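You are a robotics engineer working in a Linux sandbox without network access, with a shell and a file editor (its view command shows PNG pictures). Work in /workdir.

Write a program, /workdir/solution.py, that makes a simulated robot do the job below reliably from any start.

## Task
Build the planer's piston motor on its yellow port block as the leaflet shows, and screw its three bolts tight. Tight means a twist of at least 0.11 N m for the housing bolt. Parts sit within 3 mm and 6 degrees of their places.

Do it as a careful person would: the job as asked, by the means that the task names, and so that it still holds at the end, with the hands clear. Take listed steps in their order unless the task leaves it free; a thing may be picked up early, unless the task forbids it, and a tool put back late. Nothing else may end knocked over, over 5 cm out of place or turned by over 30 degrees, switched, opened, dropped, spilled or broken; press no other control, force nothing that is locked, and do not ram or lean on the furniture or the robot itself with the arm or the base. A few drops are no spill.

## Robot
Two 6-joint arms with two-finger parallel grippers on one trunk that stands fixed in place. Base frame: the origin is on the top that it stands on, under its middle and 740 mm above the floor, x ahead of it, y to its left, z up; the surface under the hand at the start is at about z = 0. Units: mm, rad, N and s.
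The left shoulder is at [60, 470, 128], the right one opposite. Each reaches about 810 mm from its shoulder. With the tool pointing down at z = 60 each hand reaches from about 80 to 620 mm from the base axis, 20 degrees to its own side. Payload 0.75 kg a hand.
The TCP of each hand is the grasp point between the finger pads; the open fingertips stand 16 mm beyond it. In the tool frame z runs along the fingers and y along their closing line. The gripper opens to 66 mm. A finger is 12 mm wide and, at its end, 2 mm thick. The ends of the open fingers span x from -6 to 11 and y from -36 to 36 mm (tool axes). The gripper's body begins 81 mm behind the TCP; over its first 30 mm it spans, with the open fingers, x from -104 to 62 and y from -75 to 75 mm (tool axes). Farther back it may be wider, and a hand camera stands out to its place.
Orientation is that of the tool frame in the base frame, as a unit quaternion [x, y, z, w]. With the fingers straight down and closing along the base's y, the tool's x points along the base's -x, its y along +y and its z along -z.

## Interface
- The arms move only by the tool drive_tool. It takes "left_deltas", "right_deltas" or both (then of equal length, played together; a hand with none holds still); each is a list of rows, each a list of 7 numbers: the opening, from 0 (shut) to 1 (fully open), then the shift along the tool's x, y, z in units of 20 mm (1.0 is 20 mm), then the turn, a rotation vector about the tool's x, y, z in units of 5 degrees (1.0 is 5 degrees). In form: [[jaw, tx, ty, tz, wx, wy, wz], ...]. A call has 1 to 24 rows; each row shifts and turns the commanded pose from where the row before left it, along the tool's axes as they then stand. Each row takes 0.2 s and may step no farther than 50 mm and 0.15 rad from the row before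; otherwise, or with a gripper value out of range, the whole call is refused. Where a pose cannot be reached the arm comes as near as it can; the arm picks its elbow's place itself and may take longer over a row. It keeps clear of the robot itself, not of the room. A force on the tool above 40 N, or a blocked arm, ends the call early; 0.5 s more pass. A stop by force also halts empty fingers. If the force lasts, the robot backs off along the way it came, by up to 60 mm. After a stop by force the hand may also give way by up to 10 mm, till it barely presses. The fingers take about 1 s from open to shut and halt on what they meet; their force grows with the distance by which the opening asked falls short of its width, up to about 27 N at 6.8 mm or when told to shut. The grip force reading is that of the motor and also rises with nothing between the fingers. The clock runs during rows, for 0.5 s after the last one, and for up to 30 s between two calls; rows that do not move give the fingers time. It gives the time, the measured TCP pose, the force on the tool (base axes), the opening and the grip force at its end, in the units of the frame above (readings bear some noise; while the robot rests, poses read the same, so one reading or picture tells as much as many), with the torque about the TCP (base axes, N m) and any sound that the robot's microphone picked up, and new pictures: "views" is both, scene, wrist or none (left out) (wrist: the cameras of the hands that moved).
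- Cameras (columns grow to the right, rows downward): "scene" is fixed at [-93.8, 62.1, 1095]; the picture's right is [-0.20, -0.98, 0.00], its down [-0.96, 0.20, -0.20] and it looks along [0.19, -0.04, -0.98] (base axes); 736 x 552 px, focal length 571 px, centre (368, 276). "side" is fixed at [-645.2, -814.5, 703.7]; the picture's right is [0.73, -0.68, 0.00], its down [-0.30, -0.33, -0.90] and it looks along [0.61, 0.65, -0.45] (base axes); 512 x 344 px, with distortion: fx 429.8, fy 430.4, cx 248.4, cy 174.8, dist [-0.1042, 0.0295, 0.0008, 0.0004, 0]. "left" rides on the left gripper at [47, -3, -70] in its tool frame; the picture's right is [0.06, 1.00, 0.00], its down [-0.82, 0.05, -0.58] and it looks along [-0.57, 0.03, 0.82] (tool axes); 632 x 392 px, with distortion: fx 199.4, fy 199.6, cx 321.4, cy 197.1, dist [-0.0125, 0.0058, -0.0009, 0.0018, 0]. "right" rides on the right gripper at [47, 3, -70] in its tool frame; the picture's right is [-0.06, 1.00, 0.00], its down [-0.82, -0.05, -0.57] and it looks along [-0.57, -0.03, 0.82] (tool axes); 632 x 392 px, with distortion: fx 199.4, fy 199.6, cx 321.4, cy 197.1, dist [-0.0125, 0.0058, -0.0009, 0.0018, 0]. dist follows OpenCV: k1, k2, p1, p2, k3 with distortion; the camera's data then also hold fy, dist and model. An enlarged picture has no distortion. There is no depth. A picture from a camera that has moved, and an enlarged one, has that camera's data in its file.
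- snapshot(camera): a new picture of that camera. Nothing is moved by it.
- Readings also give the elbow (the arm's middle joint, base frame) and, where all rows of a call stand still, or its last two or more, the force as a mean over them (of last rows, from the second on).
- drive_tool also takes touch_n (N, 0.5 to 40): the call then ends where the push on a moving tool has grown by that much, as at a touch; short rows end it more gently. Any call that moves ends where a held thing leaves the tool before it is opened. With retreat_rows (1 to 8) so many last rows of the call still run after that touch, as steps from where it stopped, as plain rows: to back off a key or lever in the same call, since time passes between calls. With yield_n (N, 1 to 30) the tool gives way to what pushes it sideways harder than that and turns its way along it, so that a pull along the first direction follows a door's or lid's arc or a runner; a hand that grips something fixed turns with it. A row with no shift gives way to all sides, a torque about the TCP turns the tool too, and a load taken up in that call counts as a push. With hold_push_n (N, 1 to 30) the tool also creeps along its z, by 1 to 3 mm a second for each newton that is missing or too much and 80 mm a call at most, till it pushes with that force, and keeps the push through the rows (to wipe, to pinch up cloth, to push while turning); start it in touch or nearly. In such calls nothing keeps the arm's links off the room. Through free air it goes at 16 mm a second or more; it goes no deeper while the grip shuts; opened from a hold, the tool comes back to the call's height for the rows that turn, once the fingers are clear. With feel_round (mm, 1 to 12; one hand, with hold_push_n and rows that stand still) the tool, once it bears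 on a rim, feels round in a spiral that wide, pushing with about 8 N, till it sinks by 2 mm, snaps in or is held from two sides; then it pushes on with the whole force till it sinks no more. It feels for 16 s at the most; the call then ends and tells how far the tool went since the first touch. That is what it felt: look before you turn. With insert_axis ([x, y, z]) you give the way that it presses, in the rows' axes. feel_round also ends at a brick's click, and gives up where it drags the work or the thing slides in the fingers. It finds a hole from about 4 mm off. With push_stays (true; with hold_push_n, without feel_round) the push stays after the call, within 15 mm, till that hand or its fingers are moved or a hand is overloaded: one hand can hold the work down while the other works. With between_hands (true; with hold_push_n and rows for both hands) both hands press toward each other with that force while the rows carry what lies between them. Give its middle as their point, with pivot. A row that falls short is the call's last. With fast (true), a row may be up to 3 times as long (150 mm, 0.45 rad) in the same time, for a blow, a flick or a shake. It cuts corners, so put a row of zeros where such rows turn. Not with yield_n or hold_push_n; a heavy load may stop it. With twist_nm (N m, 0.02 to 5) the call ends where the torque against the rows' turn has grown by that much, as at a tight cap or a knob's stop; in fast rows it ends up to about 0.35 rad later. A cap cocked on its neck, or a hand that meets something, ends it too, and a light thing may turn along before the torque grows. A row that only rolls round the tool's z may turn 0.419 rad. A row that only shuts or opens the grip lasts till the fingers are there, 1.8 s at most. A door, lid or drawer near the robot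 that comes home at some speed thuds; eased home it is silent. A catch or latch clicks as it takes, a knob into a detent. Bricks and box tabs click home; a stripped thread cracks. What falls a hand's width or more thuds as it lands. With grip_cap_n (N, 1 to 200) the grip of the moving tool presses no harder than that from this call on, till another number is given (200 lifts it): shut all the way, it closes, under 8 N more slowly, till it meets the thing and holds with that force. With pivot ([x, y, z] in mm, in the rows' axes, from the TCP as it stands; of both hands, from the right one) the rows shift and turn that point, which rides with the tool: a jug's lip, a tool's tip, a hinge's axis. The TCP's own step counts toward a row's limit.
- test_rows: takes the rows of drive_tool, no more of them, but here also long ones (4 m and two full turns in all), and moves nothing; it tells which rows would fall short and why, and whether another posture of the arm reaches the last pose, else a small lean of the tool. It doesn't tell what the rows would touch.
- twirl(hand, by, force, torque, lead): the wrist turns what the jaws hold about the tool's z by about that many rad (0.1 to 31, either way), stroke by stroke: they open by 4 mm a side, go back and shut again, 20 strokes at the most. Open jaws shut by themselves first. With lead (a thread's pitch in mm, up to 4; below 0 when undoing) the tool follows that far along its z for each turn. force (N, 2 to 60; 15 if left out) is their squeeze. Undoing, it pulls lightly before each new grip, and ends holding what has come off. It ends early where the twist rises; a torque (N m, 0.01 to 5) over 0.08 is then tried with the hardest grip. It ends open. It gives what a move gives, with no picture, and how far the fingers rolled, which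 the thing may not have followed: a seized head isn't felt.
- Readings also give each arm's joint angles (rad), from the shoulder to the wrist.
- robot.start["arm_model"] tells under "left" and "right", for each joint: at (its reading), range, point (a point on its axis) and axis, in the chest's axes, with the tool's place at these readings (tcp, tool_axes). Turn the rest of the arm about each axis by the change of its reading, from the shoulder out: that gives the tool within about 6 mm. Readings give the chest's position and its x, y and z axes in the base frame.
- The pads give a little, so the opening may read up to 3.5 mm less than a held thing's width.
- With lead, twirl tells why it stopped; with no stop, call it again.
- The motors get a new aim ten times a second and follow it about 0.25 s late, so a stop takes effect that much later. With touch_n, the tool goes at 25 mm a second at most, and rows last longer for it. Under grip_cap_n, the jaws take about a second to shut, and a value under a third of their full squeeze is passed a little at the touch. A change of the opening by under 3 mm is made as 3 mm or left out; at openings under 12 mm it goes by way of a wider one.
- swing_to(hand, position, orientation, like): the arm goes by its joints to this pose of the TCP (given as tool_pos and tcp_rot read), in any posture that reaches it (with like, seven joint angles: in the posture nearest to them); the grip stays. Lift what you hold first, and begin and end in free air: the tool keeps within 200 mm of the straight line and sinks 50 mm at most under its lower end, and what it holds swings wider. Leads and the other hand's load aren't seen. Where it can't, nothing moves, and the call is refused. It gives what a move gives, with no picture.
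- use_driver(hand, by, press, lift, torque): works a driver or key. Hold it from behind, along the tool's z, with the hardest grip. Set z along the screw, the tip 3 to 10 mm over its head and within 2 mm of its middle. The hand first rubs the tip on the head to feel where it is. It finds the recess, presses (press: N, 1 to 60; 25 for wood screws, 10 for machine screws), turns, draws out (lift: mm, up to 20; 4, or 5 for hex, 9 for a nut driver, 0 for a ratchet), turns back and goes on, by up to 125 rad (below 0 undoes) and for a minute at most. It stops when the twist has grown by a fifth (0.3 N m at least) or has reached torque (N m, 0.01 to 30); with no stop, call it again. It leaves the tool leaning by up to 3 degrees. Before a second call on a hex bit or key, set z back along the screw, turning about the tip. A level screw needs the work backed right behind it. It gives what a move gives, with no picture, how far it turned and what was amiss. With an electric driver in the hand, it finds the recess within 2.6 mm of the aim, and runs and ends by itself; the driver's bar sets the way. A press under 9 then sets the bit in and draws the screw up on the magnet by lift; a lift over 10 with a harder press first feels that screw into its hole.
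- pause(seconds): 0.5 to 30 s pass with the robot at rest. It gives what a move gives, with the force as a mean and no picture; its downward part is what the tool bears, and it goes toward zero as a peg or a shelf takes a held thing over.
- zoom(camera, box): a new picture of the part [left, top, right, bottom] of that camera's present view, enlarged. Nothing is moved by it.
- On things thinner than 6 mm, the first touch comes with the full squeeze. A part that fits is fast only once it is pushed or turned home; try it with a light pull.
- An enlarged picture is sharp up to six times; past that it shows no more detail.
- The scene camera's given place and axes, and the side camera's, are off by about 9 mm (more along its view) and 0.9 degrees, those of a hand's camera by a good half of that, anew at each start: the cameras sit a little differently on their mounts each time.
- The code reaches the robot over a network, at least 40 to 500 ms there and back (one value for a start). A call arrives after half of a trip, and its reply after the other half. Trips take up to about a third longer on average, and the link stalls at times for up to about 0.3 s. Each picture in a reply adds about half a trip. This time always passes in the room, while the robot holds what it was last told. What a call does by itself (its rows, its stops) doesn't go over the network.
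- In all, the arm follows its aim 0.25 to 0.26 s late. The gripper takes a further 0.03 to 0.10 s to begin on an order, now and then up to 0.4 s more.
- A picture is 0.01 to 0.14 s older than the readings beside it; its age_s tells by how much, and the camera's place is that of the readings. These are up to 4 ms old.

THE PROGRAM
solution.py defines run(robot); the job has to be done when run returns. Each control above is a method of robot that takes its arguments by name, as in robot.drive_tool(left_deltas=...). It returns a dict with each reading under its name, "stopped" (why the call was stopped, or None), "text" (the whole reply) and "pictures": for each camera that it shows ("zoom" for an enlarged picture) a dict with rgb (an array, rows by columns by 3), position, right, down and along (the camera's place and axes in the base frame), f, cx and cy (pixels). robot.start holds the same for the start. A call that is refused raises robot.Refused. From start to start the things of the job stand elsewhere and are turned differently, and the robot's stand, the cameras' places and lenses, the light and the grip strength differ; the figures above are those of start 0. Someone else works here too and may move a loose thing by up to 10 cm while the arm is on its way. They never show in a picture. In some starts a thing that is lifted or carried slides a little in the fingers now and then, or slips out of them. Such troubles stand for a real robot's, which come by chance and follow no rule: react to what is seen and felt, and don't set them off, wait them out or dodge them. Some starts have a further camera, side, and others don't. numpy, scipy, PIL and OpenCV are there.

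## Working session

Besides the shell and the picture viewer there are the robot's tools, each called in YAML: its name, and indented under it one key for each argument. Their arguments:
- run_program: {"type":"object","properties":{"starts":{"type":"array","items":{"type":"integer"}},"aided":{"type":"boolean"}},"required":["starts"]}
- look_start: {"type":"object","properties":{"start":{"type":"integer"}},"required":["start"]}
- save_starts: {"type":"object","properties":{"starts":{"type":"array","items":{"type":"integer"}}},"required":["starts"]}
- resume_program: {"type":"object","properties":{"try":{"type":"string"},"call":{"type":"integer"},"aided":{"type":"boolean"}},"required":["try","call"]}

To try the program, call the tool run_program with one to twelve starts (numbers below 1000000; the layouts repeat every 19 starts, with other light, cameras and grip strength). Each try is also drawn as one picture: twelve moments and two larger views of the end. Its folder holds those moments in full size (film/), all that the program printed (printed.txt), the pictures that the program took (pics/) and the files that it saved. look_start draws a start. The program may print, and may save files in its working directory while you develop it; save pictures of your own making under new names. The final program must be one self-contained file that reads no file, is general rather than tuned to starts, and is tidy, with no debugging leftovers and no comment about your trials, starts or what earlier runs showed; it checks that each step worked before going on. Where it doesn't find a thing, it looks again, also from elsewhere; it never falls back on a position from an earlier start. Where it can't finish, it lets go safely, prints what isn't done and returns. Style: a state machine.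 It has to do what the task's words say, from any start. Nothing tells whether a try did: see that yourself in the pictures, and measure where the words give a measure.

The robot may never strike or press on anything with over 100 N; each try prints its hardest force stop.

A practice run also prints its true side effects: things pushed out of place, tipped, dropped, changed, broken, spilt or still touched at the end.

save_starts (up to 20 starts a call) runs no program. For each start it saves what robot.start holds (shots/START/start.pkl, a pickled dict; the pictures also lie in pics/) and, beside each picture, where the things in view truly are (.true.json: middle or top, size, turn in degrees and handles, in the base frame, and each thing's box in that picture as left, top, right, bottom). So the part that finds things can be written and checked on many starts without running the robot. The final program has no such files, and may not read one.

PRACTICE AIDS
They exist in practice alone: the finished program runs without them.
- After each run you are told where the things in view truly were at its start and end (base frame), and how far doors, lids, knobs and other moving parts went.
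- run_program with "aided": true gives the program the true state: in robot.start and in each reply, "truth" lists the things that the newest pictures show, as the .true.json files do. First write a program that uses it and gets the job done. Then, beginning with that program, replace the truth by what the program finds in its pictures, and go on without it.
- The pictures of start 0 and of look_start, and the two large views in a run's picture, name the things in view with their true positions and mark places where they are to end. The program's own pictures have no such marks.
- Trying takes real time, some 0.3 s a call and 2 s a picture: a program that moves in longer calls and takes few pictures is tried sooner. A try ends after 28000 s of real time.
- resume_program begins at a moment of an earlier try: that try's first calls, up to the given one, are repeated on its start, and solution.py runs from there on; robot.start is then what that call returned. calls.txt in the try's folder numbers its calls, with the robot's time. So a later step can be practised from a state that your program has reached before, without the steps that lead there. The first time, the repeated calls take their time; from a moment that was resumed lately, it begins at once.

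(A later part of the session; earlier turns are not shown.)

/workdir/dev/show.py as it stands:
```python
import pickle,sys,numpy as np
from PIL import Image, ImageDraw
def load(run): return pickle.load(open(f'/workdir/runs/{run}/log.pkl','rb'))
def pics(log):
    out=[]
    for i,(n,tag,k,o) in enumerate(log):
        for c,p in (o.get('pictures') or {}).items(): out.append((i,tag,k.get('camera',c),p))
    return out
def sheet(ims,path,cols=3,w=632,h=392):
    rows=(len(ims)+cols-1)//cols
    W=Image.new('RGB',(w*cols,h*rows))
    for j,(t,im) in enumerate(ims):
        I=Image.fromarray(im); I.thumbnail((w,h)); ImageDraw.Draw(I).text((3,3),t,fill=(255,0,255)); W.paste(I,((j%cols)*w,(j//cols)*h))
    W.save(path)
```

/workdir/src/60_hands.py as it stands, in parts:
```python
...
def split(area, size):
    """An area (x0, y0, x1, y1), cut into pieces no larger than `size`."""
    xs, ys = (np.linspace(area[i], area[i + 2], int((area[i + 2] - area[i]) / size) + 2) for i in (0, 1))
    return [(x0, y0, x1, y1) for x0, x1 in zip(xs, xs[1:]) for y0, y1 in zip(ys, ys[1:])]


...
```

run_program:
  starts: [56,57,58,59,60,61,62,63,64,65,66,67]

```text
start 56: the program ran to its end; ended at 2130 s after 1046 calls; force stops 0; side effects: none; picture: runs/048_start56/film.png
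truly, at the start (base frame, mm): valve plate middle [75.0, 145.0, 16.0], turned -70.0 degrees; cylinder barrel middle [186.0, 161.0, 24.0], turned -104.0 degrees; ball guide middle [335.0, 138.0, 7.0], turned -67.0 degrees; piston retainer middle [75.0, 235.0, 15.0], turned -90.0 degrees; motor piston middle [59.0, -169.0, 29.0], turned -90.0 degrees; motor piston middle [59.0, -215.0, 29.0], turned -90.0 degrees; motor piston middle [59.0, -261.0, 29.0], turned -90.0 degrees; motor piston middle [105.0, -169.0, 29.0], turned -90.0 degrees; motor piston middle [105.0, -215.0, 29.0], turned -90.0 degrees; motor piston middle [105.0, -261.0, 29.0], turned -90.0 degrees; motor piston middle [151.0, -169.0, 29.0], turned -90.0 degrees; motor piston middle [151.0, -215.0, 29.0], turned -90.0 degrees; motor piston middle [151.0, -261.0, 29.0], turned -90.0 degrees; drive shaft middle [250.0, -166.0, 58.0], turned -90.0 degrees; thrust plate middle [75.0, 325.0, 16.0], turned -90.0 degrees; motor housing middle [253.0, 295.0, 49.0], turned -43.0 degrees
truly, at the end (base frame, mm): cylinder barrel middle [210.0, 0.0, 77.0], turned -90.0 degrees; ball guide middle [210.0, 0.0, 100.0], turned -83.0 degrees; piston retainer middle [210.0, 0.0, 103.0], turned -90.0 degrees; motor piston middle [199.0, -19.0, 85.0], turned -61.0 degrees; motor piston middle [214.0, -22.0, 85.0], turned -171.0 degrees; motor piston middle [227.0, -14.0, 85.0], turned -131.0 degrees; motor piston middle [199.0, 18.0, 85.0], turned -136.0 degrees; motor piston middle [190.0, 7.0, 85.0], turned -96.0 degrees; motor piston middle [190.0, -7.0, 85.0], turned -94.0 degrees; motor piston middle [232.0, 0.0, 85.0], turned -101.0 degrees; motor piston middle [227.0, 14.0, 85.0], turned -74.0 degrees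; motor piston middle [214.0, 21.0, 85.0], turned -14.0 degrees; drive shaft middle [210.0, 0.0, 108.0], turned -90.0 degrees; thrust plate middle [210.0, 0.0, 112.0], turned -72.0 degrees; motor housing middle [219.0, 0.0, 93.0], turned -90.0 degrees; housing bolt middle [257.0, 0.0, 85.0], turned -31.0 degrees
The motor is built and its bolts are tight.

start 57: the program ran to its end; ended at 2236 s after 816 calls; force stops 0; side effects: none; picture: runs/048_start57/film.png
truly, at the start (base frame, mm): valve plate middle [75.0, 145.0, 16.0], turned -70.0 degrees; cylinder barrel middle [175.0, 179.0, 24.0], turned -86.0 degrees; ball guide middle [295.0, 129.0, 7.0], turned -108.0 degrees; piston retainer middle [75.0, 235.0, 15.0], turned -90.0 degrees; motor piston middle [59.0, -169.0, 29.0], turned -90.0 degrees; motor piston middle [59.0, -215.0, 29.0], turned -90.0 degrees; motor piston middle [59.0, -261.0, 29.0], turned -90.0 degrees; motor piston middle [105.0, -169.0, 29.0], turned -90.0 degrees; motor piston middle [105.0, -215.0, 29.0], turned -90.0 degrees; motor piston middle [105.0, -261.0, 29.0], turned -90.0 degrees; motor piston middle [151.0, -169.0, 29.0], turned -90.0 degrees; motor piston middle [151.0, -215.0, 29.0], turned -90.0 degrees; motor piston middle [151.0, -261.0, 29.0], turned -90.0 degrees; drive shaft middle [250.0, -166.0, 58.0], turned -90.0 degrees; thrust plate middle [75.0, 325.0, 16.0], turned -90.0 degrees; motor housing middle [210.0, 320.0, 49.0], turned -80.0 degrees
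truly, at the end (base frame, mm): valve plate middle [210.0, 0.0, 51.0], turned -90.0 degrees; cylinder barrel middle [210.0, 0.0, 77.0], turned -91.0 degrees; ball guide middle [210.0, 0.0, 100.0], turned -119.0 degrees; piston retainer middle [210.0, 0.0, 103.0], turned -91.0 degrees; motor piston middle [214.0, 21.0, 85.0], turned -111.0 degrees; motor piston middle [226.0, 13.0, 85.0], turned -98.0 degrees; motor piston middle [232.0, 0.0, 85.0], turned -107.0 degrees; motor piston middle [190.0, -7.0, 85.0], turned -95.0 degrees; motor piston middle [190.0, 8.0, 85.0], turned -99.0 degrees; motor piston middle [199.0, 19.0, 85.0], turned -90.0 degrees; motor piston middle [226.0, -14.0, 85.0], turned -125.0 degrees; motor piston middle [213.0, -21.0, 85.0], turned -92.0 degrees; motor piston middle [199.0, -18.0, 85.0], turned -76.0 degrees; drive shaft middle [210.0, 0.0, 108.0], turned -90.0 degrees; thrust plate middle [210.0, 0.0, 112.0], turned -70.0 degrees; motor housing middle [225.0, 400.0, 35.0], turned -42.0 degrees
Trouble: stopped in row 18 (left hand): the held thing left the tool; the commanded pose is now the measured one
Trouble: stopped in row 6 (right hand): the held thing left the tool; the commanded pose is now the measured one
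Trouble: stopped in row 6 (right hand): the held thing left the tool; the commanded pose is now the measured one
Trouble: stopped in row 7 (left hand): the held thing left the tool; the commanded pose is now the measured one
Trouble: the motor housing is nowhere to be seen
Not fitted: motor housing, housing bolt, housing bolt, housing bolt
Bolts not tight: 3

start 58: the program ran to its end; ended at 2407 s after 1207 calls; force stops 0; side effects: none; picture: runs/048_start58/film.png
truly, at the start (base frame, mm): valve plate middle [75.0, 145.0, 16.0], turned -70.0 degrees; cylinder barrel middle [180.0, 167.0, 24.0], turned -102.0 degrees; ball guide middle [262.0, 170.0, 7.0], turned -65.0 degrees; piston retainer middle [75.0, 235.0, 15.0], turned -90.0 degrees; motor piston middle [59.0, -169.0, 29.0], turned -90.0 degrees; motor piston middle [59.0, -215.0, 29.0], turned -90.0 degrees; motor piston middle [59.0, -261.0, 29.0], turned -90.0 degrees; motor piston middle [105.0, -169.0, 29.0], turned -90.0 degrees; motor piston middle [105.0, -215.0, 29.0], turned -90.0 degrees; motor piston middle [105.0, -261.0, 29.0], turned -90.0 degrees; motor piston middle [151.0, -169.0, 29.0], turned -90.0 degrees; motor piston middle [151.0, -215.0, 29.0], turned -90.0 degrees; motor piston middle [151.0, -261.0, 29.0], turned -90.0 degrees; drive shaft middle [250.0, -166.0, 58.0], turned -90.0 degrees; thrust plate middle [75.0, 325.0, 16.0], turned -90.0 degrees; motor housing middle [226.0, 285.0, 49.0], turned -89.0 degrees
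truly, at the end (base frame, mm): valve plate middle [210.0, 0.0, 51.0], turned -90.0 degrees; cylinder barrel middle [210.0, 0.0, 77.0], turned -90.0 degrees; ball guide middle [210.0, 0.0, 100.0], turned -83.0 degrees; piston retainer middle [210.0, 0.0, 103.0], turned -90.0 degrees; motor piston middle [213.0, 21.0, 85.0], turned -111.0 degrees; motor piston middle [226.0, 14.0, 85.0], turned -109.0 degrees; motor piston middle [231.0, 0.0, 85.0], turned -107.0 degrees; motor piston middle [199.0, 19.0, 85.0], turned -96.0 degrees; motor piston middle [226.0, -14.0, 85.0], turned -103.0 degrees; motor piston middle [214.0, -21.0, 85.0], turned 175.0 degrees; drive shaft middle [210.0, 0.0, 108.0], turned -88.0 degrees; thrust plate middle [210.0, 0.0, 112.0], turned -79.0 degrees; motor housing middle [218.0, 0.0, 93.0], turned -91.0 degrees; housing bolt middle [257.0, 0.0, 85.0], turned -53.0 degrees; housing bolt middle [187.0, 41.0, 85.0], turned -46.0 degrees; housing bolt middle [187.0, -41.0, 85.0], turned -44.0 degrees
Trouble: stopped in row 8 (right hand): the held thing left the tool; the commanded pose is now the measured one
The motor is built and its bolts are tight.

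start 59: the program ran to its end; ended at 1592 s after 715 calls; force stops 0; side effects: none; picture: runs/048_start59/film.png
truly, at the start (base frame, mm): valve plate middle [75.0, 145.0, 16.0], turned -70.0 degrees; cylinder barrel middle [161.0, 146.0, 24.0], turned -96.0 degrees; ball guide middle [236.0, 163.0, 7.0], turned -112.0 degrees; piston retainer middle [75.0, 235.0, 15.0], turned -90.0 degrees; motor piston middle [59.0, -169.0, 29.0], turned -90.0 degrees; motor piston middle [59.0, -215.0, 29.0], turned -90.0 degrees; motor piston middle [59.0, -261.0, 29.0], turned -90.0 degrees; motor piston middle [105.0, -169.0, 29.0], turned -90.0 degrees; motor piston middle [105.0, -215.0, 29.0], turned -90.0 degrees; motor piston middle [105.0, -261.0, 29.0], turned -90.0 degrees; motor piston middle [151.0, -169.0, 29.0], turned -90.0 degrees; motor piston middle [151.0, -215.0, 29.0], turned -90.0 degrees; motor piston middle [151.0, -261.0, 29.0], turned -90.0 degrees; drive shaft middle [250.0, -166.0, 58.0], turned -90.0 degrees; thrust plate middle [75.0, 325.0, 16.0], turned -90.0 degrees; motor housing middle [286.0, 265.0, 49.0], turned -102.0 degrees
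truly, at the end (base frame, mm): valve plate middle [210.0, 0.0, 51.0], turned -90.0 degrees; cylinder barrel middle [210.0, 0.0, 77.0], turned -79.0 degrees; ball guide middle [210.0, 0.0, 100.0], turned -119.0 degrees; piston retainer middle [210.0, 0.0, 103.0], turned -81.0 degrees; motor piston middle [59.0, -169.0, 29.0], turned -90.0 degrees; motor piston middle [223.0, 17.0, 85.0], turned -120.0 degrees; motor piston middle [231.0, 4.0, 85.0], turned -94.0 degrees; motor piston middle [105.0, -169.0, 29.0], turned -90.0 degrees; motor piston middle [105.0, -215.0, 29.0], turned -90.0 degrees; motor piston middle [105.0, -261.0, 29.0], turned -90.0 degrees; motor piston middle [151.0, -169.0, 29.0], turned -90.0 degrees; motor piston middle [151.0, -215.0, 29.0], turned -90.0 degrees; motor piston middle [151.0, -261.0, 29.0], turned -90.0 degrees; drive shaft middle [250.0, -166.0, 58.0], turned -90.0 degrees; thrust plate middle [75.0, 325.0, 16.0], turned -90.0 degrees; motor housing middle [286.0, 265.0, 49.0], turned -102.0 degrees
Trouble: the piston is not seated
Trouble: the piston is nowhere to be seen
Not fitted: piston, piston, piston, piston, piston, piston, piston, piston, drive shaft, thrust plate, motor housing, housing bolt, housing bolt, housing bolt
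Bolts not tight: 3

start 60: the program ran to its end; ended at 1963 s after 1088 calls; force stops 0; side effects: none; picture: runs/048_start60/film.png
truly, at the start (base frame, mm): valve plate middle [75.0, 145.0, 16.0], turned -70.0 degrees; cylinder barrel middle [174.0, 146.0, 24.0], turned -76.0 degrees; ball guide middle [307.0, 158.0, 7.0], turned -117.0 degrees; piston retainer middle [75.0, 235.0, 15.0], turned -90.0 degrees; motor piston middle [59.0, -169.0, 29.0], turned -90.0 degrees; motor piston middle [59.0, -215.0, 29.0], turned -90.0 degrees; motor piston middle [59.0, -261.0, 29.0], turned -90.0 degrees; motor piston middle [105.0, -169.0, 29.0], turned -90.0 degrees; motor piston middle [105.0, -215.0, 29.0], turned -90.0 degrees; motor piston middle [105.0, -261.0, 29.0], turned -90.0 degrees; motor piston middle [151.0, -169.0, 29.0], turned -90.0 degrees; motor piston middle [151.0, -215.0, 29.0], turned -90.0 degrees; motor piston middle [151.0, -261.0, 29.0], turned -90.0 degrees; drive shaft middle [250.0, -166.0, 58.0], turned -90.0 degrees; thrust plate middle [75.0, 325.0, 16.0], turned -90.0 degrees; motor housing middle [290.0, 276.0, 49.0], turned -80.0 degrees
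truly, at the end (base frame, mm): cylinder barrel middle [210.0, 0.0, 77.0], turned -90.0 degrees; ball guide middle [210.0, 0.0, 100.0], turned -130.0 degrees; piston retainer middle [210.0, 0.0, 103.0], turned -90.0 degrees; motor piston middle [214.0, 21.0, 85.0], turned -112.0 degrees; motor piston middle [226.0, 13.0, 85.0], turned -109.0 degrees; motor piston middle [231.0, -1.0, 85.0], turned -110.0 degrees; motor piston middle [190.0, -8.0, 85.0], turned -105.0 degrees; motor piston middle [190.0, 7.0, 85.0], turned -94.0 degrees; motor piston middle [199.0, 18.0, 85.0], turned -94.0 degrees; motor piston middle [226.0, -14.0, 85.0], turned -120.0 degrees; motor piston middle [213.0, -22.0, 85.0], turned -94.0 degrees; motor piston middle [199.0, -19.0, 85.0], turned -95.0 degrees; drive shaft middle [210.0, 0.0, 108.0], turned -89.0 degrees; thrust plate middle [210.0, 0.0, 112.0], turned -78.0 degrees; motor housing middle [219.0, 0.0, 93.0], turned -90.0 degrees; housing bolt middle [257.0, 0.0, 85.0], turned -51.0 degrees
The motor is built and its bolts are tight.

start 61: the program ran to its end; ended at 876 s after 477 calls; force stops 0; side effects: none; picture: runs/048_start61/film.png
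truly, at the start (base frame, mm): valve plate middle [75.0, 145.0, 16.0], turned -70.0 degrees; cylinder barrel middle [165.0, 177.0, 24.0], turned -84.0 degrees; ball guide middle [237.0, 138.0, 7.0], turned -82.0 degrees; piston retainer middle [75.0, 235.0, 15.0], turned -90.0 degrees; motor piston middle [59.0, -169.0, 29.0], turned -90.0 degrees; motor piston middle [59.0, -215.0, 29.0], turned -90.0 degrees; motor piston middle [59.0, -261.0, 29.0], turned -90.0 degrees; motor piston middle [105.0, -169.0, 29.0], turned -90.0 degrees; motor piston middle [105.0, -215.0, 29.0], turned -90.0 degrees; motor piston middle [105.0, -261.0, 29.0], turned -90.0 degrees; motor piston middle [151.0, -169.0, 29.0], turned -90.0 degrees; motor piston middle [151.0, -215.0, 29.0], turned -90.0 degrees; motor piston middle [151.0, -261.0, 29.0], turned -90.0 degrees; drive shaft middle [250.0, -166.0, 58.0], turned -90.0 degrees; thrust plate middle [75.0, 325.0, 16.0], turned -90.0 degrees; motor housing middle [255.0, 313.0, 49.0], turned -98.0 degrees
truly, at the end (base frame, mm): valve plate middle [210.0, 0.0, 51.0], turned -91.0 degrees; cylinder barrel middle [210.0, 0.0, 77.0], turned -72.0 degrees; ball guide middle [210.0, 0.0, 100.0], turned -73.0 degrees; piston retainer middle [210.0, 0.0, 103.0], turned -72.0 degrees; motor piston middle [207.0, 22.0, 85.0], turned -26.0 degrees; motor piston middle [221.0, 19.0, 85.0], turned -64.0 degrees; motor piston middle [230.0, 7.0, 85.0], turned -83.0 degrees; motor piston middle [105.0, -169.0, 29.0], turned -90.0 degrees; motor piston middle [188.0, 1.0, 85.0], turned -91.0 degrees; motor piston middle [194.0, 14.0, 85.0], turned -122.0 degrees; motor piston middle [151.0, -169.0, 29.0], turned -90.0 degrees; motor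 piston middle [151.0, -215.0, 29.0], turned -90.0 degrees; motor piston middle [151.0, -261.0, 29.0], turned -90.0 degrees; drive shaft middle [250.0, -166.0, 58.0], turned -90.0 degrees; thrust plate middle [75.0, 325.0, 16.0], turned -90.0 degrees; motor housing middle [255.0, 313.0, 49.0], turned -98.0 degrees
Trouble: the piston is not where it should be
Trouble: the hand does not get there
Trouble: the hand does not get there
Trouble: the piston cannot be taken as it lies
Trouble: the piston cannot be taken as it lies
Trouble: the piston cannot be taken as it lies
Trouble: the piston cannot be taken as it lies
Trouble: the piston cannot be taken as it lies
Trouble: the piston cannot be taken as it lies
Trouble: the hand does not get there
Trouble: the piston cannot be taken as it lies
Not fitted: piston, piston, piston, piston, piston, drive shaft, thrust plate, motor housing, housing bolt, housing bolt, housing bolt
Bolts not tight: 3

start 62: the program ran to its end; ended at 2058 s after 1085 calls; force stops 0; side effects: none; picture: runs/048_start62/film.png
truly, at the start (base frame, mm): valve plate middle [75.0, 145.0, 16.0], turned -70.0 degrees; cylinder barrel middle [192.0, 155.0, 24.0], turned -79.0 degrees; ball guide middle [280.0, 202.0, 7.0], turned -82.0 degrees; piston retainer middle [75.0, 235.0, 15.0], turned -90.0 degrees; motor piston middle [59.0, -169.0, 29.0], turned -90.0 degrees; motor piston middle [59.0, -215.0, 29.0], turned -90.0 degrees; motor piston middle [59.0, -261.0, 29.0], turned -90.0 degrees; motor piston middle [105.0, -169.0, 29.0], turned -90.0 degrees; motor piston middle [105.0, -215.0, 29.0], turned -90.0 degrees; motor piston middle [105.0, -261.0, 29.0], turned -90.0 degrees; motor piston middle [151.0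, -169.0, 29.0], turned -90.0 degrees; motor piston middle [151.0, -215.0, 29.0], turned -90.0 degrees; motor piston middle [151.0, -261.0, 29.0], turned -90.0 degrees; drive shaft middle [250.0, -166.0, 58.0], turned -90.0 degrees; thrust plate middle [75.0, 325.0, 16.0], turned -90.0 degrees; motor housing middle [301.0, 310.0, 49.0], turned -55.0 degrees
truly, at the end (base frame, mm): valve plate middle [210.0, 0.0, 51.0], turned -90.0 degrees; cylinder barrel middle [210.0, 0.0, 77.0], turned -91.0 degrees; ball guide middle [210.0, 0.0, 100.0], turned -21.0 degrees; piston retainer middle [210.0, 0.0, 103.0], turned -91.0 degrees; motor piston middle [199.0, -19.0, 85.0], turned -87.0 degrees; motor piston middle [213.0, -21.0, 85.0], turned -91.0 degrees; motor piston middle [226.0, -14.0, 85.0], turned -142.0 degrees; motor piston middle [199.0, 19.0, 85.0], turned -111.0 degrees; motor piston middle [189.0, 8.0, 85.0], turned -100.0 degrees; motor piston middle [190.0, -7.0, 85.0], turned -106.0 degrees; motor piston middle [232.0, 0.0, 85.0], turned -93.0 degrees; motor piston middle [226.0, 14.0, 85.0], turned -75.0 degrees; motor piston middle [214.0, 21.0, 85.0], turned -87.0 degrees; drive shaft middle [210.0, 0.0, 108.0], turned -89.0 degrees; thrust plate middle [210.0, 0.0, 112.0], turned -67.0 degrees; motor housing middle [218.0, 0.0, 93.0], turned -90.0 degrees
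The motor is built and its bolts are tight.

start 63: the program ran to its end; ended at 1774 s after 1025 calls; force stops 0; side effects: none; picture: runs/048_start63/film.png
truly, at the start (base frame, mm): valve plate middle [75.0, 145.0, 16.0], turned -70.0 degrees; cylinder barrel middle [185.0, 140.0, 24.0], turned -82.0 degrees; ball guide middle [183.0, 206.0, 7.0], turned -90.0 degrees; piston retainer middle [75.0, 235.0, 15.0], turned -90.0 degrees; motor piston middle [59.0, -169.0, 29.0], turned -90.0 degrees; motor piston middle [59.0, -215.0, 29.0], turned -90.0 degrees; motor piston middle [59.0, -261.0, 29.0], turned -90.0 degrees; motor piston middle [105.0, -169.0, 29.0], turned -90.0 degrees; motor piston middle [105.0, -215.0, 29.0], turned -90.0 degrees; motor piston middle [105.0, -261.0, 29.0], turned -90.0 degrees; motor piston middle [151.0, -169.0, 29.0], turned -90.0 degrees; motor piston middle [151.0, -215.0, 29.0], turned -90.0 degrees; motor piston middle [151.0, -261.0, 29.0], turned -90.0 degrees; drive shaft middle [250.0, -166.0, 58.0], turned -90.0 degrees; thrust plate middle [75.0, 325.0, 16.0], turned -90.0 degrees; motor housing middle [276.0, 256.0, 49.0], turned -86.0 degrees
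truly, at the end (base frame, mm): valve plate middle [210.0, 0.0, 51.0], turned -90.0 degrees; cylinder barrel middle [210.0, 0.0, 77.0], turned -90.0 degrees; ball guide middle [210.0, 0.0, 100.0], turned -160.0 degrees; piston retainer middle [210.0, 0.0, 103.0], turned -49.0 degrees; motor piston middle [226.0, 13.0, 85.0], turned -84.0 degrees; motor piston middle [231.0, 0.0, 85.0], turned -110.0 degrees; motor piston middle [199.0, 18.0, 85.0], turned -124.0 degrees; motor piston middle [226.0, -14.0, 85.0], turned -119.0 degrees; motor piston middle [214.0, -21.0, 85.0], turned -83.0 degrees; drive shaft middle [210.0, 0.0, 108.0], turned -89.0 degrees; thrust plate middle [210.0, 0.0, 112.0], turned -71.0 degrees; motor housing middle [218.0, 0.0, 93.0], turned -90.0 degrees; housing bolt middle [257.0, 0.0, 85.0], turned -50.0 degrees; housing bolt middle [187.0, 41.0, 85.0], turned -40.0 degrees; housing bolt middle [187.0, -41.0, 85.0], turned -50.0 degrees; hydraulic oil bottle middle [565.0, 510.0, 109.0], turned -78.0 degrees
The motor is built and its bolts are tight.

start 64: the program ran to its end; ended at 1805 s after 996 calls; force stops 0; side effects: none; picture: runs/048_start64/film.png
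truly, at the start (base frame, mm): valve plate middle [75.0, 145.0, 16.0], turned -70.0 degrees; cylinder barrel middle [194.0, 166.0, 24.0], turned -78.0 degrees; ball guide middle [263.0, 166.0, 7.0], turned -84.0 degrees; piston retainer middle [75.0, 235.0, 15.0], turned -90.0 degrees; motor piston middle [59.0, -169.0, 29.0], turned -90.0 degrees; motor piston middle [59.0, -215.0, 29.0], turned -90.0 degrees; motor piston middle [59.0, -261.0, 29.0], turned -90.0 degrees; motor piston middle [105.0, -169.0, 29.0], turned -90.0 degrees; motor piston middle [105.0, -215.0, 29.0], turned -90.0 degrees; motor piston middle [105.0, -261.0, 29.0], turned -90.0 degrees; motor piston middle [151.0, -169.0, 29.0], turned -90.0 degrees; motor piston middle [151.0, -215.0, 29.0], turned -90.0 degrees; motor piston middle [151.0, -261.0, 29.0], turned -90.0 degrees; drive shaft middle [250.0, -166.0, 58.0], turned -90.0 degrees; thrust plate middle [75.0, 325.0, 16.0], turned -90.0 degrees; motor housing middle [314.0, 314.0, 49.0], turned -95.0 degrees
truly, at the end (base frame, mm): valve plate middle [210.0, 0.0, 51.0], turned -90.0 degrees; cylinder barrel middle [210.0, 0.0, 77.0], turned -90.0 degrees; ball guide middle [210.0, -1.0, 100.0], turned -93.0 degrees; piston retainer middle [210.0, 0.0, 103.0], turned -90.0 degrees; motor piston middle [214.0, 21.0, 85.0], turned -110.0 degrees; motor piston middle [226.0, 14.0, 85.0], turned -109.0 degrees; motor piston middle [232.0, 0.0, 85.0], turned -110.0 degrees; motor piston middle [190.0, -8.0, 85.0], turned -95.0 degrees; motor piston middle [190.0, 7.0, 85.0], turned -98.0 degrees; motor piston middle [199.0, 18.0, 85.0], turned -98.0 degrees; motor piston middle [226.0, -14.0, 85.0], turned -123.0 degrees;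 motor piston middle [213.0, -21.0, 85.0], turned -91.0 degrees; motor piston middle [199.0, -19.0, 85.0], turned -45.0 degrees; drive shaft middle [210.0, 0.0, 108.0], turned -90.0 degrees; thrust plate middle [210.0, 0.0, 112.0], turned -73.0 degrees; motor housing middle [219.0, 0.0, 93.0], turned -90.0 degrees
The motor is built and its bolts are tight.

start 65: the program ran to its end; ended at 1919 s after 1067 calls; force stops 0; side effects: none; picture: runs/048_start65/film.png
truly, at the start (base frame, mm): valve plate middle [75.0, 145.0, 16.0], turned -70.0 degrees; cylinder barrel middle [199.0, 162.0, 24.0], turned -87.0 degrees; ball guide middle [266.0, 154.0, 7.0], turned -113.0 degrees; piston retainer middle [75.0, 239.0, 15.0], turned -89.0 degrees; motor piston middle [59.0, -169.0, 29.0], turned -90.0 degrees; motor piston middle [59.0, -215.0, 29.0], turned -90.0 degrees; motor piston middle [59.0, -261.0, 29.0], turned -90.0 degrees; motor piston middle [105.0, -169.0, 29.0], turned -90.0 degrees; motor piston middle [105.0, -215.0, 29.0], turned -90.0 degrees; motor piston middle [105.0, -261.0, 29.0], turned -90.0 degrees; motor piston middle [151.0, -169.0, 29.0], turned -90.0 degrees; motor piston middle [151.0, -215.0, 29.0], turned -90.0 degrees; motor piston middle [151.0, -261.0, 29.0], turned -90.0 degrees; drive shaft middle [250.0, -166.0, 58.0], turned -90.0 degrees; thrust plate middle [75.0, 325.0, 16.0], turned -90.0 degrees; motor housing middle [295.0, 296.0, 49.0], turned -66.0 degrees
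truly, at the end (base frame, mm): valve plate middle [210.0, 0.0, 51.0], turned -90.0 degrees; cylinder barrel middle [210.0, 0.0, 77.0], turned -91.0 degrees; ball guide middle [210.0, 0.0, 100.0], turned -121.0 degrees; piston retainer middle [210.0, 0.0, 103.0], turned -91.0 degrees; motor piston middle [214.0, 21.0, 85.0], turned 179.0 degrees; motor piston middle [227.0, 13.0, 85.0], turned -89.0 degrees; motor piston middle [232.0, 0.0, 85.0], turned -109.0 degrees; motor piston middle [190.0, -7.0, 85.0], turned -107.0 degrees; motor piston middle [190.0, 7.0, 85.0], turned -105.0 degrees; motor piston middle [200.0, 19.0, 85.0], turned -142.0 degrees; motor piston middle [226.0, -15.0, 85.0], turned -115.0 degrees; motor piston middle [214.0, -22.0, 85.0], turned -136.0 degrees; motor piston middle [199.0, -19.0, 85.0], turned -45.0 degrees; drive shaft middle [210.0, 0.0, 108.0], turned -90.0 degrees; thrust plate middle [210.0, -1.0, 112.0], turned -69.0 degrees; motor housing middle [218.0, 0.0, 93.0], turned -91.0 degrees
The motor is built and its bolts are tight.

start 66: the program ran to its end; ended at 1937 s after 1055 calls; force stops 0; side effects: none; picture: runs/048_start66/film.png
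truly, at the start (base frame, mm): valve plate middle [75.0, 145.0, 16.0], turned -70.0 degrees; cylinder barrel middle [167.0, 145.0, 24.0], turned -99.0 degrees; ball guide middle [278.0, 175.0, 7.0], turned -105.0 degrees; piston retainer middle [75.0, 235.0, 15.0], turned -90.0 degrees; motor piston middle [59.0, -169.0, 29.0], turned -90.0 degrees; motor piston middle [59.0, -215.0, 29.0], turned -90.0 degrees; motor piston middle [59.0, -261.0, 29.0], turned -90.0 degrees; motor piston middle [105.0, -169.0, 29.0], turned -90.0 degrees; motor piston middle [105.0, -215.0, 29.0], turned -90.0 degrees; motor piston middle [105.0, -261.0, 29.0], turned -90.0 degrees; motor piston middle [151.0, -169.0, 29.0], turned -90.0 degrees; motor piston middle [151.0, -215.0, 29.0], turned -90.0 degrees; motor piston middle [151.0, -261.0, 29.0], turned -90.0 degrees; drive shaft middle [250.0, -166.0, 58.0], turned -90.0 degrees; thrust plate middle [75.0, 325.0, 16.0], turned -90.0 degrees; motor housing middle [254.0, 289.0, 49.0], turned -57.0 degrees
truly, at the end (base frame, mm): valve plate middle [210.0, 0.0, 51.0], turned -90.0 degrees; cylinder barrel middle [210.0, 0.0, 77.0], turned -90.0 degrees; ball guide middle [210.0, 0.0, 100.0], turned -68.0 degrees; piston retainer middle [210.0, 0.0, 103.0], turned -90.0 degrees; motor piston middle [199.0, -19.0, 85.0], turned -98.0 degrees; motor piston middle [214.0, -22.0, 85.0], turned -170.0 degrees; motor piston middle [226.0, -14.0, 85.0], turned -128.0 degrees; motor piston middle [199.0, 18.0, 85.0], turned -110.0 degrees; motor piston middle [190.0, 7.0, 85.0], turned -99.0 degrees; motor piston middle [190.0, -7.0, 85.0], turned -94.0 degrees; motor piston middle [232.0, 0.0, 85.0], turned -101.0 degrees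; motor piston middle [227.0, 14.0, 85.0], turned -75.0 degrees; motor piston middle [214.0, 21.0, 85.0], turned -94.0 degrees; drive shaft middle [210.0, 0.0, 108.0], turned -90.0 degrees; thrust plate middle [211.0, 0.0, 112.0], turned -68.0 degrees; motor housing middle [219.0, 0.0, 93.0], turned -90.0 degrees
The motor is built and its bolts are tight.

start 67: the program ran to its end; ended at 1410 s after 884 calls; force stops 0; side effects: none; picture: runs/048_start67/film.png
truly, at the start (base frame, mm): valve plate middle [75.0, 145.0, 16.0], turned -70.0 degrees; cylinder barrel middle [174.0, 145.0, 24.0], turned -101.0 degrees; ball guide middle [255.0, 147.0, 7.0], turned -67.0 degrees; piston retainer middle [75.0, 235.0, 15.0], turned -90.0 degrees; motor piston middle [59.0, -169.0, 29.0], turned -90.0 degrees; motor piston middle [59.0, -215.0, 29.0], turned -90.0 degrees; motor piston middle [59.0, -261.0, 29.0], turned -90.0 degrees; motor piston middle [105.0, -169.0, 29.0], turned -90.0 degrees; motor piston middle [105.0, -215.0, 29.0], turned -90.0 degrees; motor piston middle [105.0, -261.0, 29.0], turned -90.0 degrees; motor piston middle [151.0, -169.0, 29.0], turned -90.0 degrees; motor piston middle [151.0, -215.0, 29.0], turned -90.0 degrees; motor piston middle [151.0, -261.0, 29.0], turned -90.0 degrees; drive shaft middle [250.0, -166.0, 58.0], turned -90.0 degrees; thrust plate middle [75.0, 325.0, 16.0], turned -90.0 degrees; motor housing middle [273.0, 266.0, 49.0], turned -49.0 degrees
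truly, at the end (base frame, mm): valve plate middle [210.0, 0.0, 51.0], turned -91.0 degrees; cylinder barrel middle [210.0, 0.0, 77.0], turned -71.0 degrees; ball guide middle [210.0, 0.0, 100.0], turned -51.0 degrees; piston retainer middle [210.0, 0.0, 103.0], turned -71.0 degrees; motor piston middle [207.0, 22.0, 85.0], turned -93.0 degrees; motor piston middle [222.0, 19.0, 85.0], turned -87.0 degrees; motor piston middle [231.0, 7.0, 85.0], turned -84.0 degrees; motor piston middle [194.0, -13.0, 85.0], turned -85.0 degrees; motor piston middle [189.0, 1.0, 85.0], turned -79.0 degrees; motor piston middle [194.0, 14.0, 85.0], turned -75.0 degrees; motor piston middle [151.0, -169.0, 29.0], turned -90.0 degrees; motor piston middle [151.0, -215.0, 29.0], turned -90.0 degrees; motor piston middle [206.0, -21.0, 85.0], turned -68.0 degrees; drive shaft middle [250.0, -166.0, 58.0], turned -90.0 degrees; thrust plate middle [75.0, 325.0, 16.0], turned -90.0 degrees; motor housing middle [273.0, 266.0, 49.0], turned -49.0 degrees
Trouble: the piston is not where it should be
Trouble: the hand does not get there
Trouble: the hand does not get there
Trouble: the piston does not go in
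Trouble: the piston is held up
Trouble: the piston is held up
Trouble: the piston is not where it should be
Trouble: the hand does not get there
Trouble: the hand does not get there
Trouble: the hand does not get there
Trouble: the hand does not get there
Not fitted: piston, piston, piston, drive shaft, thrust plate, motor housing, housing bolt, housing bolt, housing bolt
Bolts not tight: 3
```

```bash
cd /workdir; ls runs/048_start59 | head -20; ls runs/048_start59/pics | wc -l; cat dev/d2.py; head -5 runs/048_start59/calls.txt | cut -c1-250
```

```text
calls.txt
film
film.png
pics
printed.txt
solution.py
566
from lib import *
# d2.py k cols RUN:call ...   (r before the call = raw)
k=float(sys.argv[1]); cols=int(sys.argv[2]); R={}; ims=[]
for a in sys.argv[3:]:
    n,c=a.split(':'); n=n if '_' in n else '%s_start%s'%tuple(n.split('/')); r=R.setdefault(n,None) or Run(n); R[n]=r
    t,im=r.draw(int(c),k) if not c.startswith('r') else (c,cv2.resize(r.view(int(c[1:])).rgb,None,fx=k,fy=k,interpolation=cv2.INTER_CUBIC))
    ims.append((n+' '+t[:60],im))
sheet(ims,'/workdir/pics/c1.png',cols,int(632*k),int(392*k))
1 1.0 s swing_to
2 3.7 s drive_tool
3 4.9 s swing_to
4 8.1 s drive_tool
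5 8.6 s zoom
```

View /workdir/runs/048_start59/film.png

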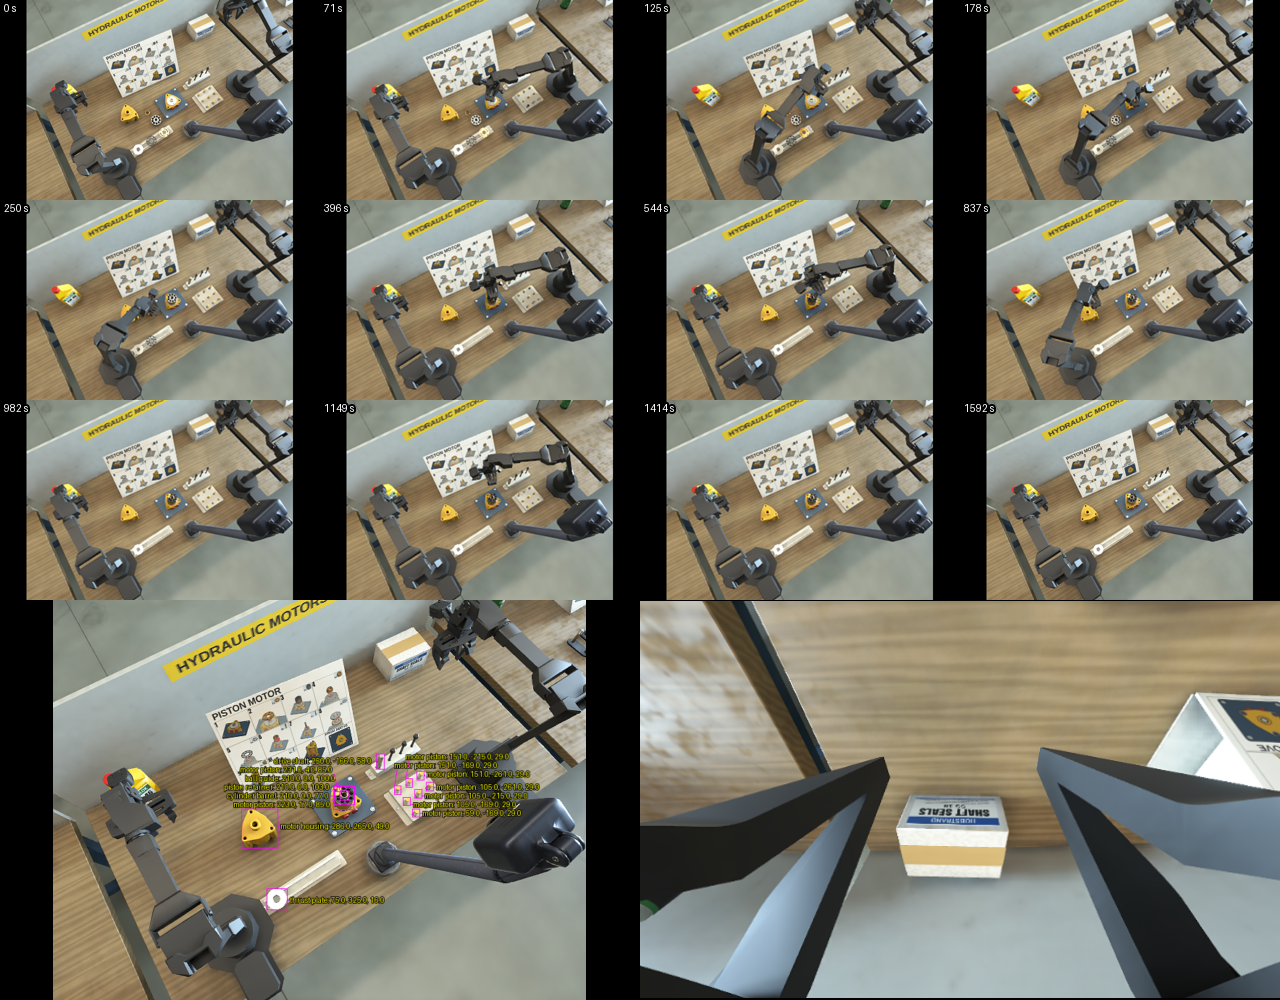

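View /workdir/runs/048_start57/film.png

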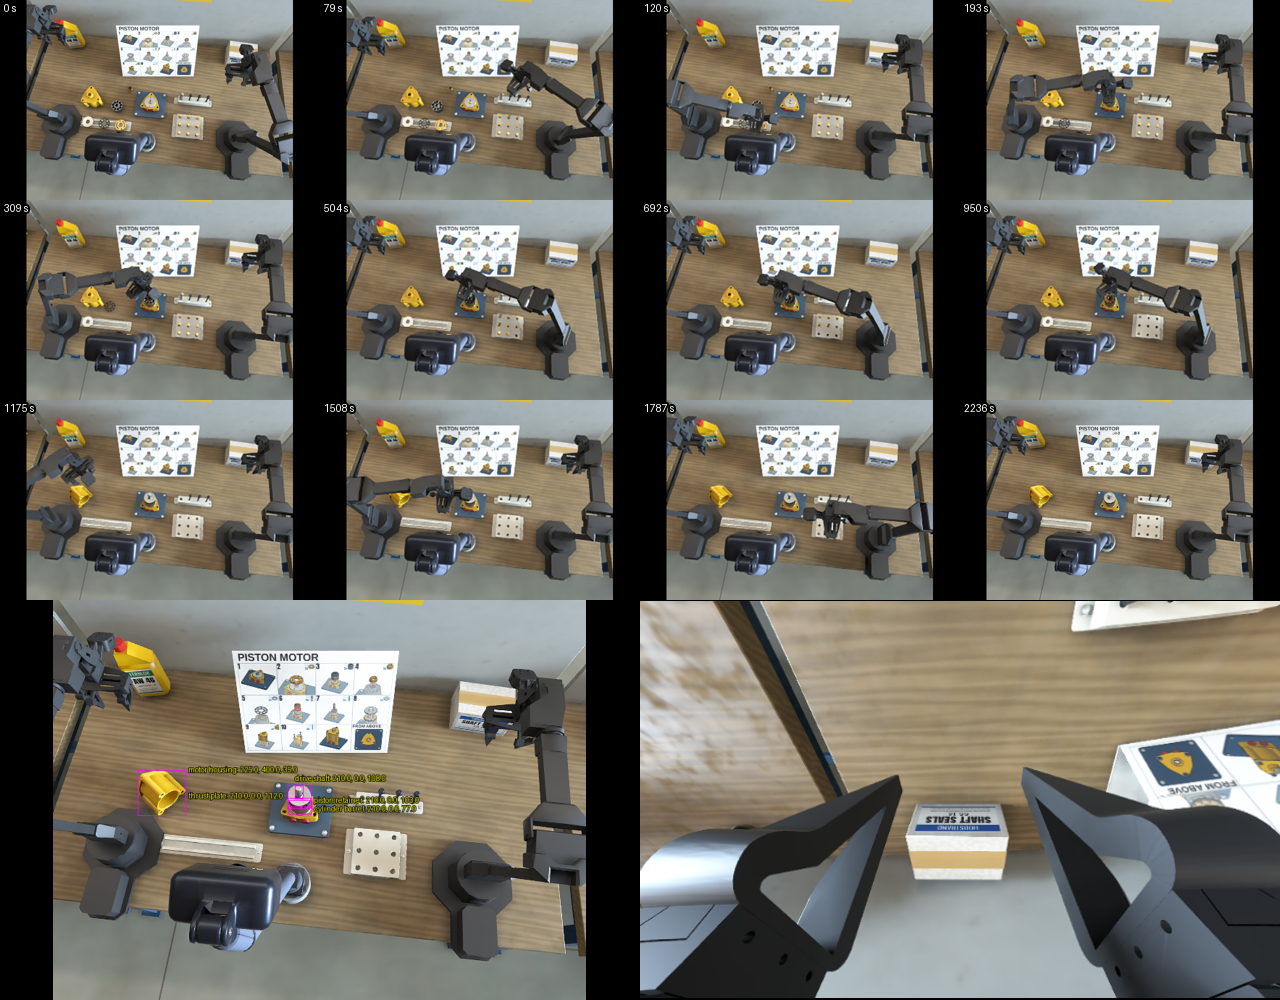

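```bash
cd /workdir; cat dev/lib.py | head -70; ls runs/048_start59/pics | head -8; sed -n 200,300p runs/048_start59/calls.txt | awk '{printf "%s:%s:%s ", $1,$2,substr($4,1,2)} END {print ""}'
```

```text
import glob,sys,pickle,json,os,time
sys.path.insert(0,'/workdir/dev')
for _f in sorted(glob.glob('/workdir/src/*.py')): exec(compile(open(_f).read(),_f,'exec'))
from show import load,pics,sheet
from PIL import Image
np.set_printoptions(linewidth=200,suppress=True,precision=2)
SH={v.name:v for v in list(globals().values()) if isinstance(v,Shape)}
class Run:
    def __init__(s,name):
        s.dir=glob.glob('/workdir/runs/'+name)[0]; s.log,s.fits=pickle.load(open(s.dir+'/log.pkl','rb')); s.by={e[0]:e for e in s.log}
        z=s.zooms(); f=sorted(glob.glob(s.dir+'/pics/*_zoom.png'),key=lambda n:int(os.path.basename(n).split('_')[0])); s.files=dict(zip(z,f[-len(z):]))
    def zooms(s): return [e[0] for e in s.log if e[1]=='zoom']
    def view(s,call):
        p=dict(s.by[call][4]['cam']); p['rgb']=np.array(Image.open(s.files[call]).convert('RGB')); v=View(p); v.call=call
        for f in s.fits:
            if f['call']==call: v.mask=cv2.imdecode(f['mask'],0); break
        return v
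    def draw(s,call,k=1.5,prior=False,crop=None):
        v=s.view(call); im=cv2.resize(v.rgb,None,fx=k,fy=k,interpolation=cv2.INTER_CUBIC); t=str(call)
        for f in s.fits:
            if f['call']==call and f['shape'] in SH:
                oth=[(SH[n],T) for n,T in f['others'] if n in SH]
                if prior: overlay(v,SH[f['shape']],f['prior'],oth,k,(255,0,0),im)
                overlay(v,SH[f['shape']],f['T'],oth,k,(0,255,0),im); t+=' %s %.2f'%(f['shape'].split()[-1],f['support'])
        return t,im
def overlay(view,shape,T,others=(),k=2,color=(0,255,0),im=None):
    if im is None: im=cv2.resize(view.rgb,None,fx=k,fy=k,interpolation=cv2.INTER_CUBIC)
    p,t=visible_edges(view,shape,T,others)
    for u,v in np.round((view.project(p)+.5)*k-.5).astype(int): im[v,u]=color
    return im
def crop_to(im,view,shape,T,k=2,pad=20):
    p,t=visible_edges(view,shape,T); q=(view.project(p)+.5)*k
    a=np.maximum(q.min(0)-pad,0).astype(int); b=(q.max(0)+pad).astype(int)
    return im[a[1]:b[1],a[0]:b[0]]
def rectify(v,T,w,z0,z1,k=8,gain=1.0):
    """view resampled on the plane through the part's axis that faces the camera, with a mm grid"""
    eye=inv(T)[:3,3]; d=eye[:2]/np.hypot(*eye[:2]); side=np.array([-d[1],d[0],0])
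    xs=np.arange(-w,w,1/k); zs=np.arange(z1,z0,-1/k); P=xs[None,:,None]*side+zs[:,None,None]*UP
    im=v.sample(v.rgb,v.project(apply(T,P))); im=(255*(im/255.)**(1/gain)).astype('u1')
    for z in range(int(z0)+1,int(z1)):
        y=int((z1-z)*k); im[y,:(16 if z%5==0 else 6)]=(255,0,0); im[y,-(16 if z%5==0 else 6):]=(255,0,0)
        if z%5==0:
            im[y,::4]=(255,0,0); cv2.putText(im,str(z),(17,y+4),0,.4,(255,0,255))
    for x in range(-int(w)+1,int(w)):
        u=int((x+w)*k); im[::(4 if x%5==0 else 10**9),u]=(0,255,0)
        for z in range(int(z0)//10*10+10,int(z1),10): y=int((z1-z)*k); im[max(y-3,0):y+3,u]=(0,255,0)
    return im,np.hypot(*eye[:2]),eye[2]
def samples(runs,shape,least=0.2,cam=None,minf=0):
    out=[]
    for name in runs:
        r=Run(name)
        for f in r.fits:
            c=r.by[f['call']][3]['camera']
            if f['shape']==shape and f['support']>least and c!='scene' and r.by[f['call']][4]['cam']['f']>minf:
                out.append([r.view(f['call']),f['T'].copy(),[(SH[n],T) for n,T in f['others'] if n in SH],name[:3]+name[9:]+':%d'%f['call'],f['prior']])
    return out
def bundle(make,p0,S,sigmas=(4,3,2,2,1.4,1.4,1,1,.8,.8),sp=1.5,pose_sd=(10,10,10,.05,.05,.05),use_prior=False):
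    names=list(p0); th=np.array([p0[k] for k in names],float); t0=th.copy(); n=len(th)
    for sigma in sigmas:
        sh=make(**dict(zip(names,th))); alt=[make(**dict(zip(names,th+1e-4*np.eye(n)[i]))) for i in range(n)]
        N=n+6*len(S); A=np.zeros((N,N)); b=np.zeros(N); A[:n,:n]=np.eye(n)/sp**2; b[:n]=(t0-th)/sp**2; sup=[]
        for k,s in enumerate(S):
            v,T,oth=s[:3]; eye=inv(T)[:3,3]; P,Tn=sh.contours(eye); pts=apply(T,P); keep=np.flatnonzero((pts[:,2]>10)&v.shows(v.project(pts)))
            for (sc,pl),sl in [(o,-1.0) for o in oth]+[((sh,T),0.12)]:
                bk=inv(pl); keep=keep[~sc.hides(apply(bk,pts[keep]),bk[:3,3],sl)]
            pts=pts[keep]; an,no=v.normals(pts,Tn[keep]@T[:3,:3].T); off,st=v.crossings(an,no,int(2.5*sigma+2))
            vo=st*np.exp(-.5*(off/sigma)**2); tot=vo.sum(1); pull=(vo*off).sum(1)/(tot+1e-9); w=tot/(tot+.25)/(6*sigma**2); sup.append(vo.max(1).mean())
            J=pixel_jacobian(v,pts,no,T[:3,3]); D=np.zeros((len(keep),n))
            for i,a in enumerate(alt):
                Q=list(a.contours(eye))[0]
000_left.json
000_left.png
000_right.json
000_right.png
000_scene.json
000_scene.png
000_side.json
000_side.png
200:419.0:sw 201:424.2:dr 202:424.6:zo 203:428.0:dr 204:428.4:zo 205:430.6:dr 206:432.5:dr 207:434.8:dr 208:435.2:zo 209:437.4:dr 210:439.4:dr 211:440.9:dr 212:441.2:zo 213:444.4:dr 214:450.5:dr 215:451.0:zo 216:454.2:dr 217:456.1:dr 218:458.1:dr 219:460.0:dr 220:461.9:dr 221:463.8:dr 222:465.7:dr 223:466.2:zo 224:469.2:dr 225:469.6:zo 226:472.7:dr 227:474.9:dr 228:477.0:dr 229:478.2:dr 230:479.6:dr 231:482.3:dr 232:482.7:zo 233:485.2:dr 234:486.4:sw 235:489.4:dr 236:489.8:zo 237:491.2:zo 238:492.6:sw 239:497.2:dr 240:497.6:zo 241:498.5:zo 242:499.9:sw 243:505.8:dr 244:507.6:dr 245:508.0:zo 246:509.0:zo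 247:510.5:sw 248:515.0:dr 249:515.4:zo 250:516.2:zo 251:517.6:sw 252:522.3:dr 253:522.7:zo 254:523.5:zo 255:525.0:sw 256:529.6:dr 257:530.1:zo 258:530.9:zo 259:532.4:sw 260:537.0:dr 261:537.4:zo 262:538.2:zo 263:539.7:sw 264:544.4:dr 265:544.8:zo 266:545.7:zo 267:547.1:sw 268:551.7:dr 269:552.1:zo 270:553.0:zo 271:554.5:sw 272:560.3:dr 273:560.7:zo 274:561.8:zo 275:563.3:sw 276:568.0:dr 277:568.3:zo 278:569.3:zo 279:570.8:sw 280:576.4:dr 281:576.8:zo 282:578.2:zo 283:585.0:sw 284:588.4:dr 285:588.8:zo 286:589.9:zo 287:591.4:sw 288:596.0:dr 289:596.5:zo 290:597.4:zo 291:598.8:sw 292:603.5:dr 293:603.9:zo 294:604.8:zo 295:606.4:sw 296:611.0:dr 297:611.4:zo 298:612.4:zo 299:613.8:sw 300:617.8:dr 
```

```bash
cd /workdir; cat > dev/raw.py <<'EOF'
from lib import *
# raw.py k cols RUN/START call call a-b ... : raw zoom pictures of a final-build try, by call number
def zoomfiles(d):
    calls=[int(l.split()[0]) for l in open(d+'/calls.txt') if l.split()[3].startswith('zoom')]
    f=sorted(glob.glob(d+'/pics/*_zoom.png'),key=lambda n:int(os.path.basename(n).split('_')[0]))
    return dict(zip(calls,f[-len(calls):]))
if __name__=='__main__':
    k=float(sys.argv[1]); cols=int(sys.argv[2]); d='/workdir/runs/%s_start%s'%tuple(sys.argv[3].split('/')); Z=zoomfiles(d); ims=[]
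    for a in sys.argv[4:]:
        lo,hi=(a.split('-')*2)[:2]
        for c in Z:
            if int(lo)<=c<=int(hi): ims.append((str(c),cv2.resize(np.array(Image.open(Z[c]).convert('RGB')),(int(632*k),int(392*k)),interpolation=cv2.INTER_AREA)))
    sheet(ims,'/workdir/pics/c1.png',cols,int(632*k),int(392*k))
EOF
cd dev; python3 raw.py 0.75 3 048/59 180-236
```

```text
(no output)
```

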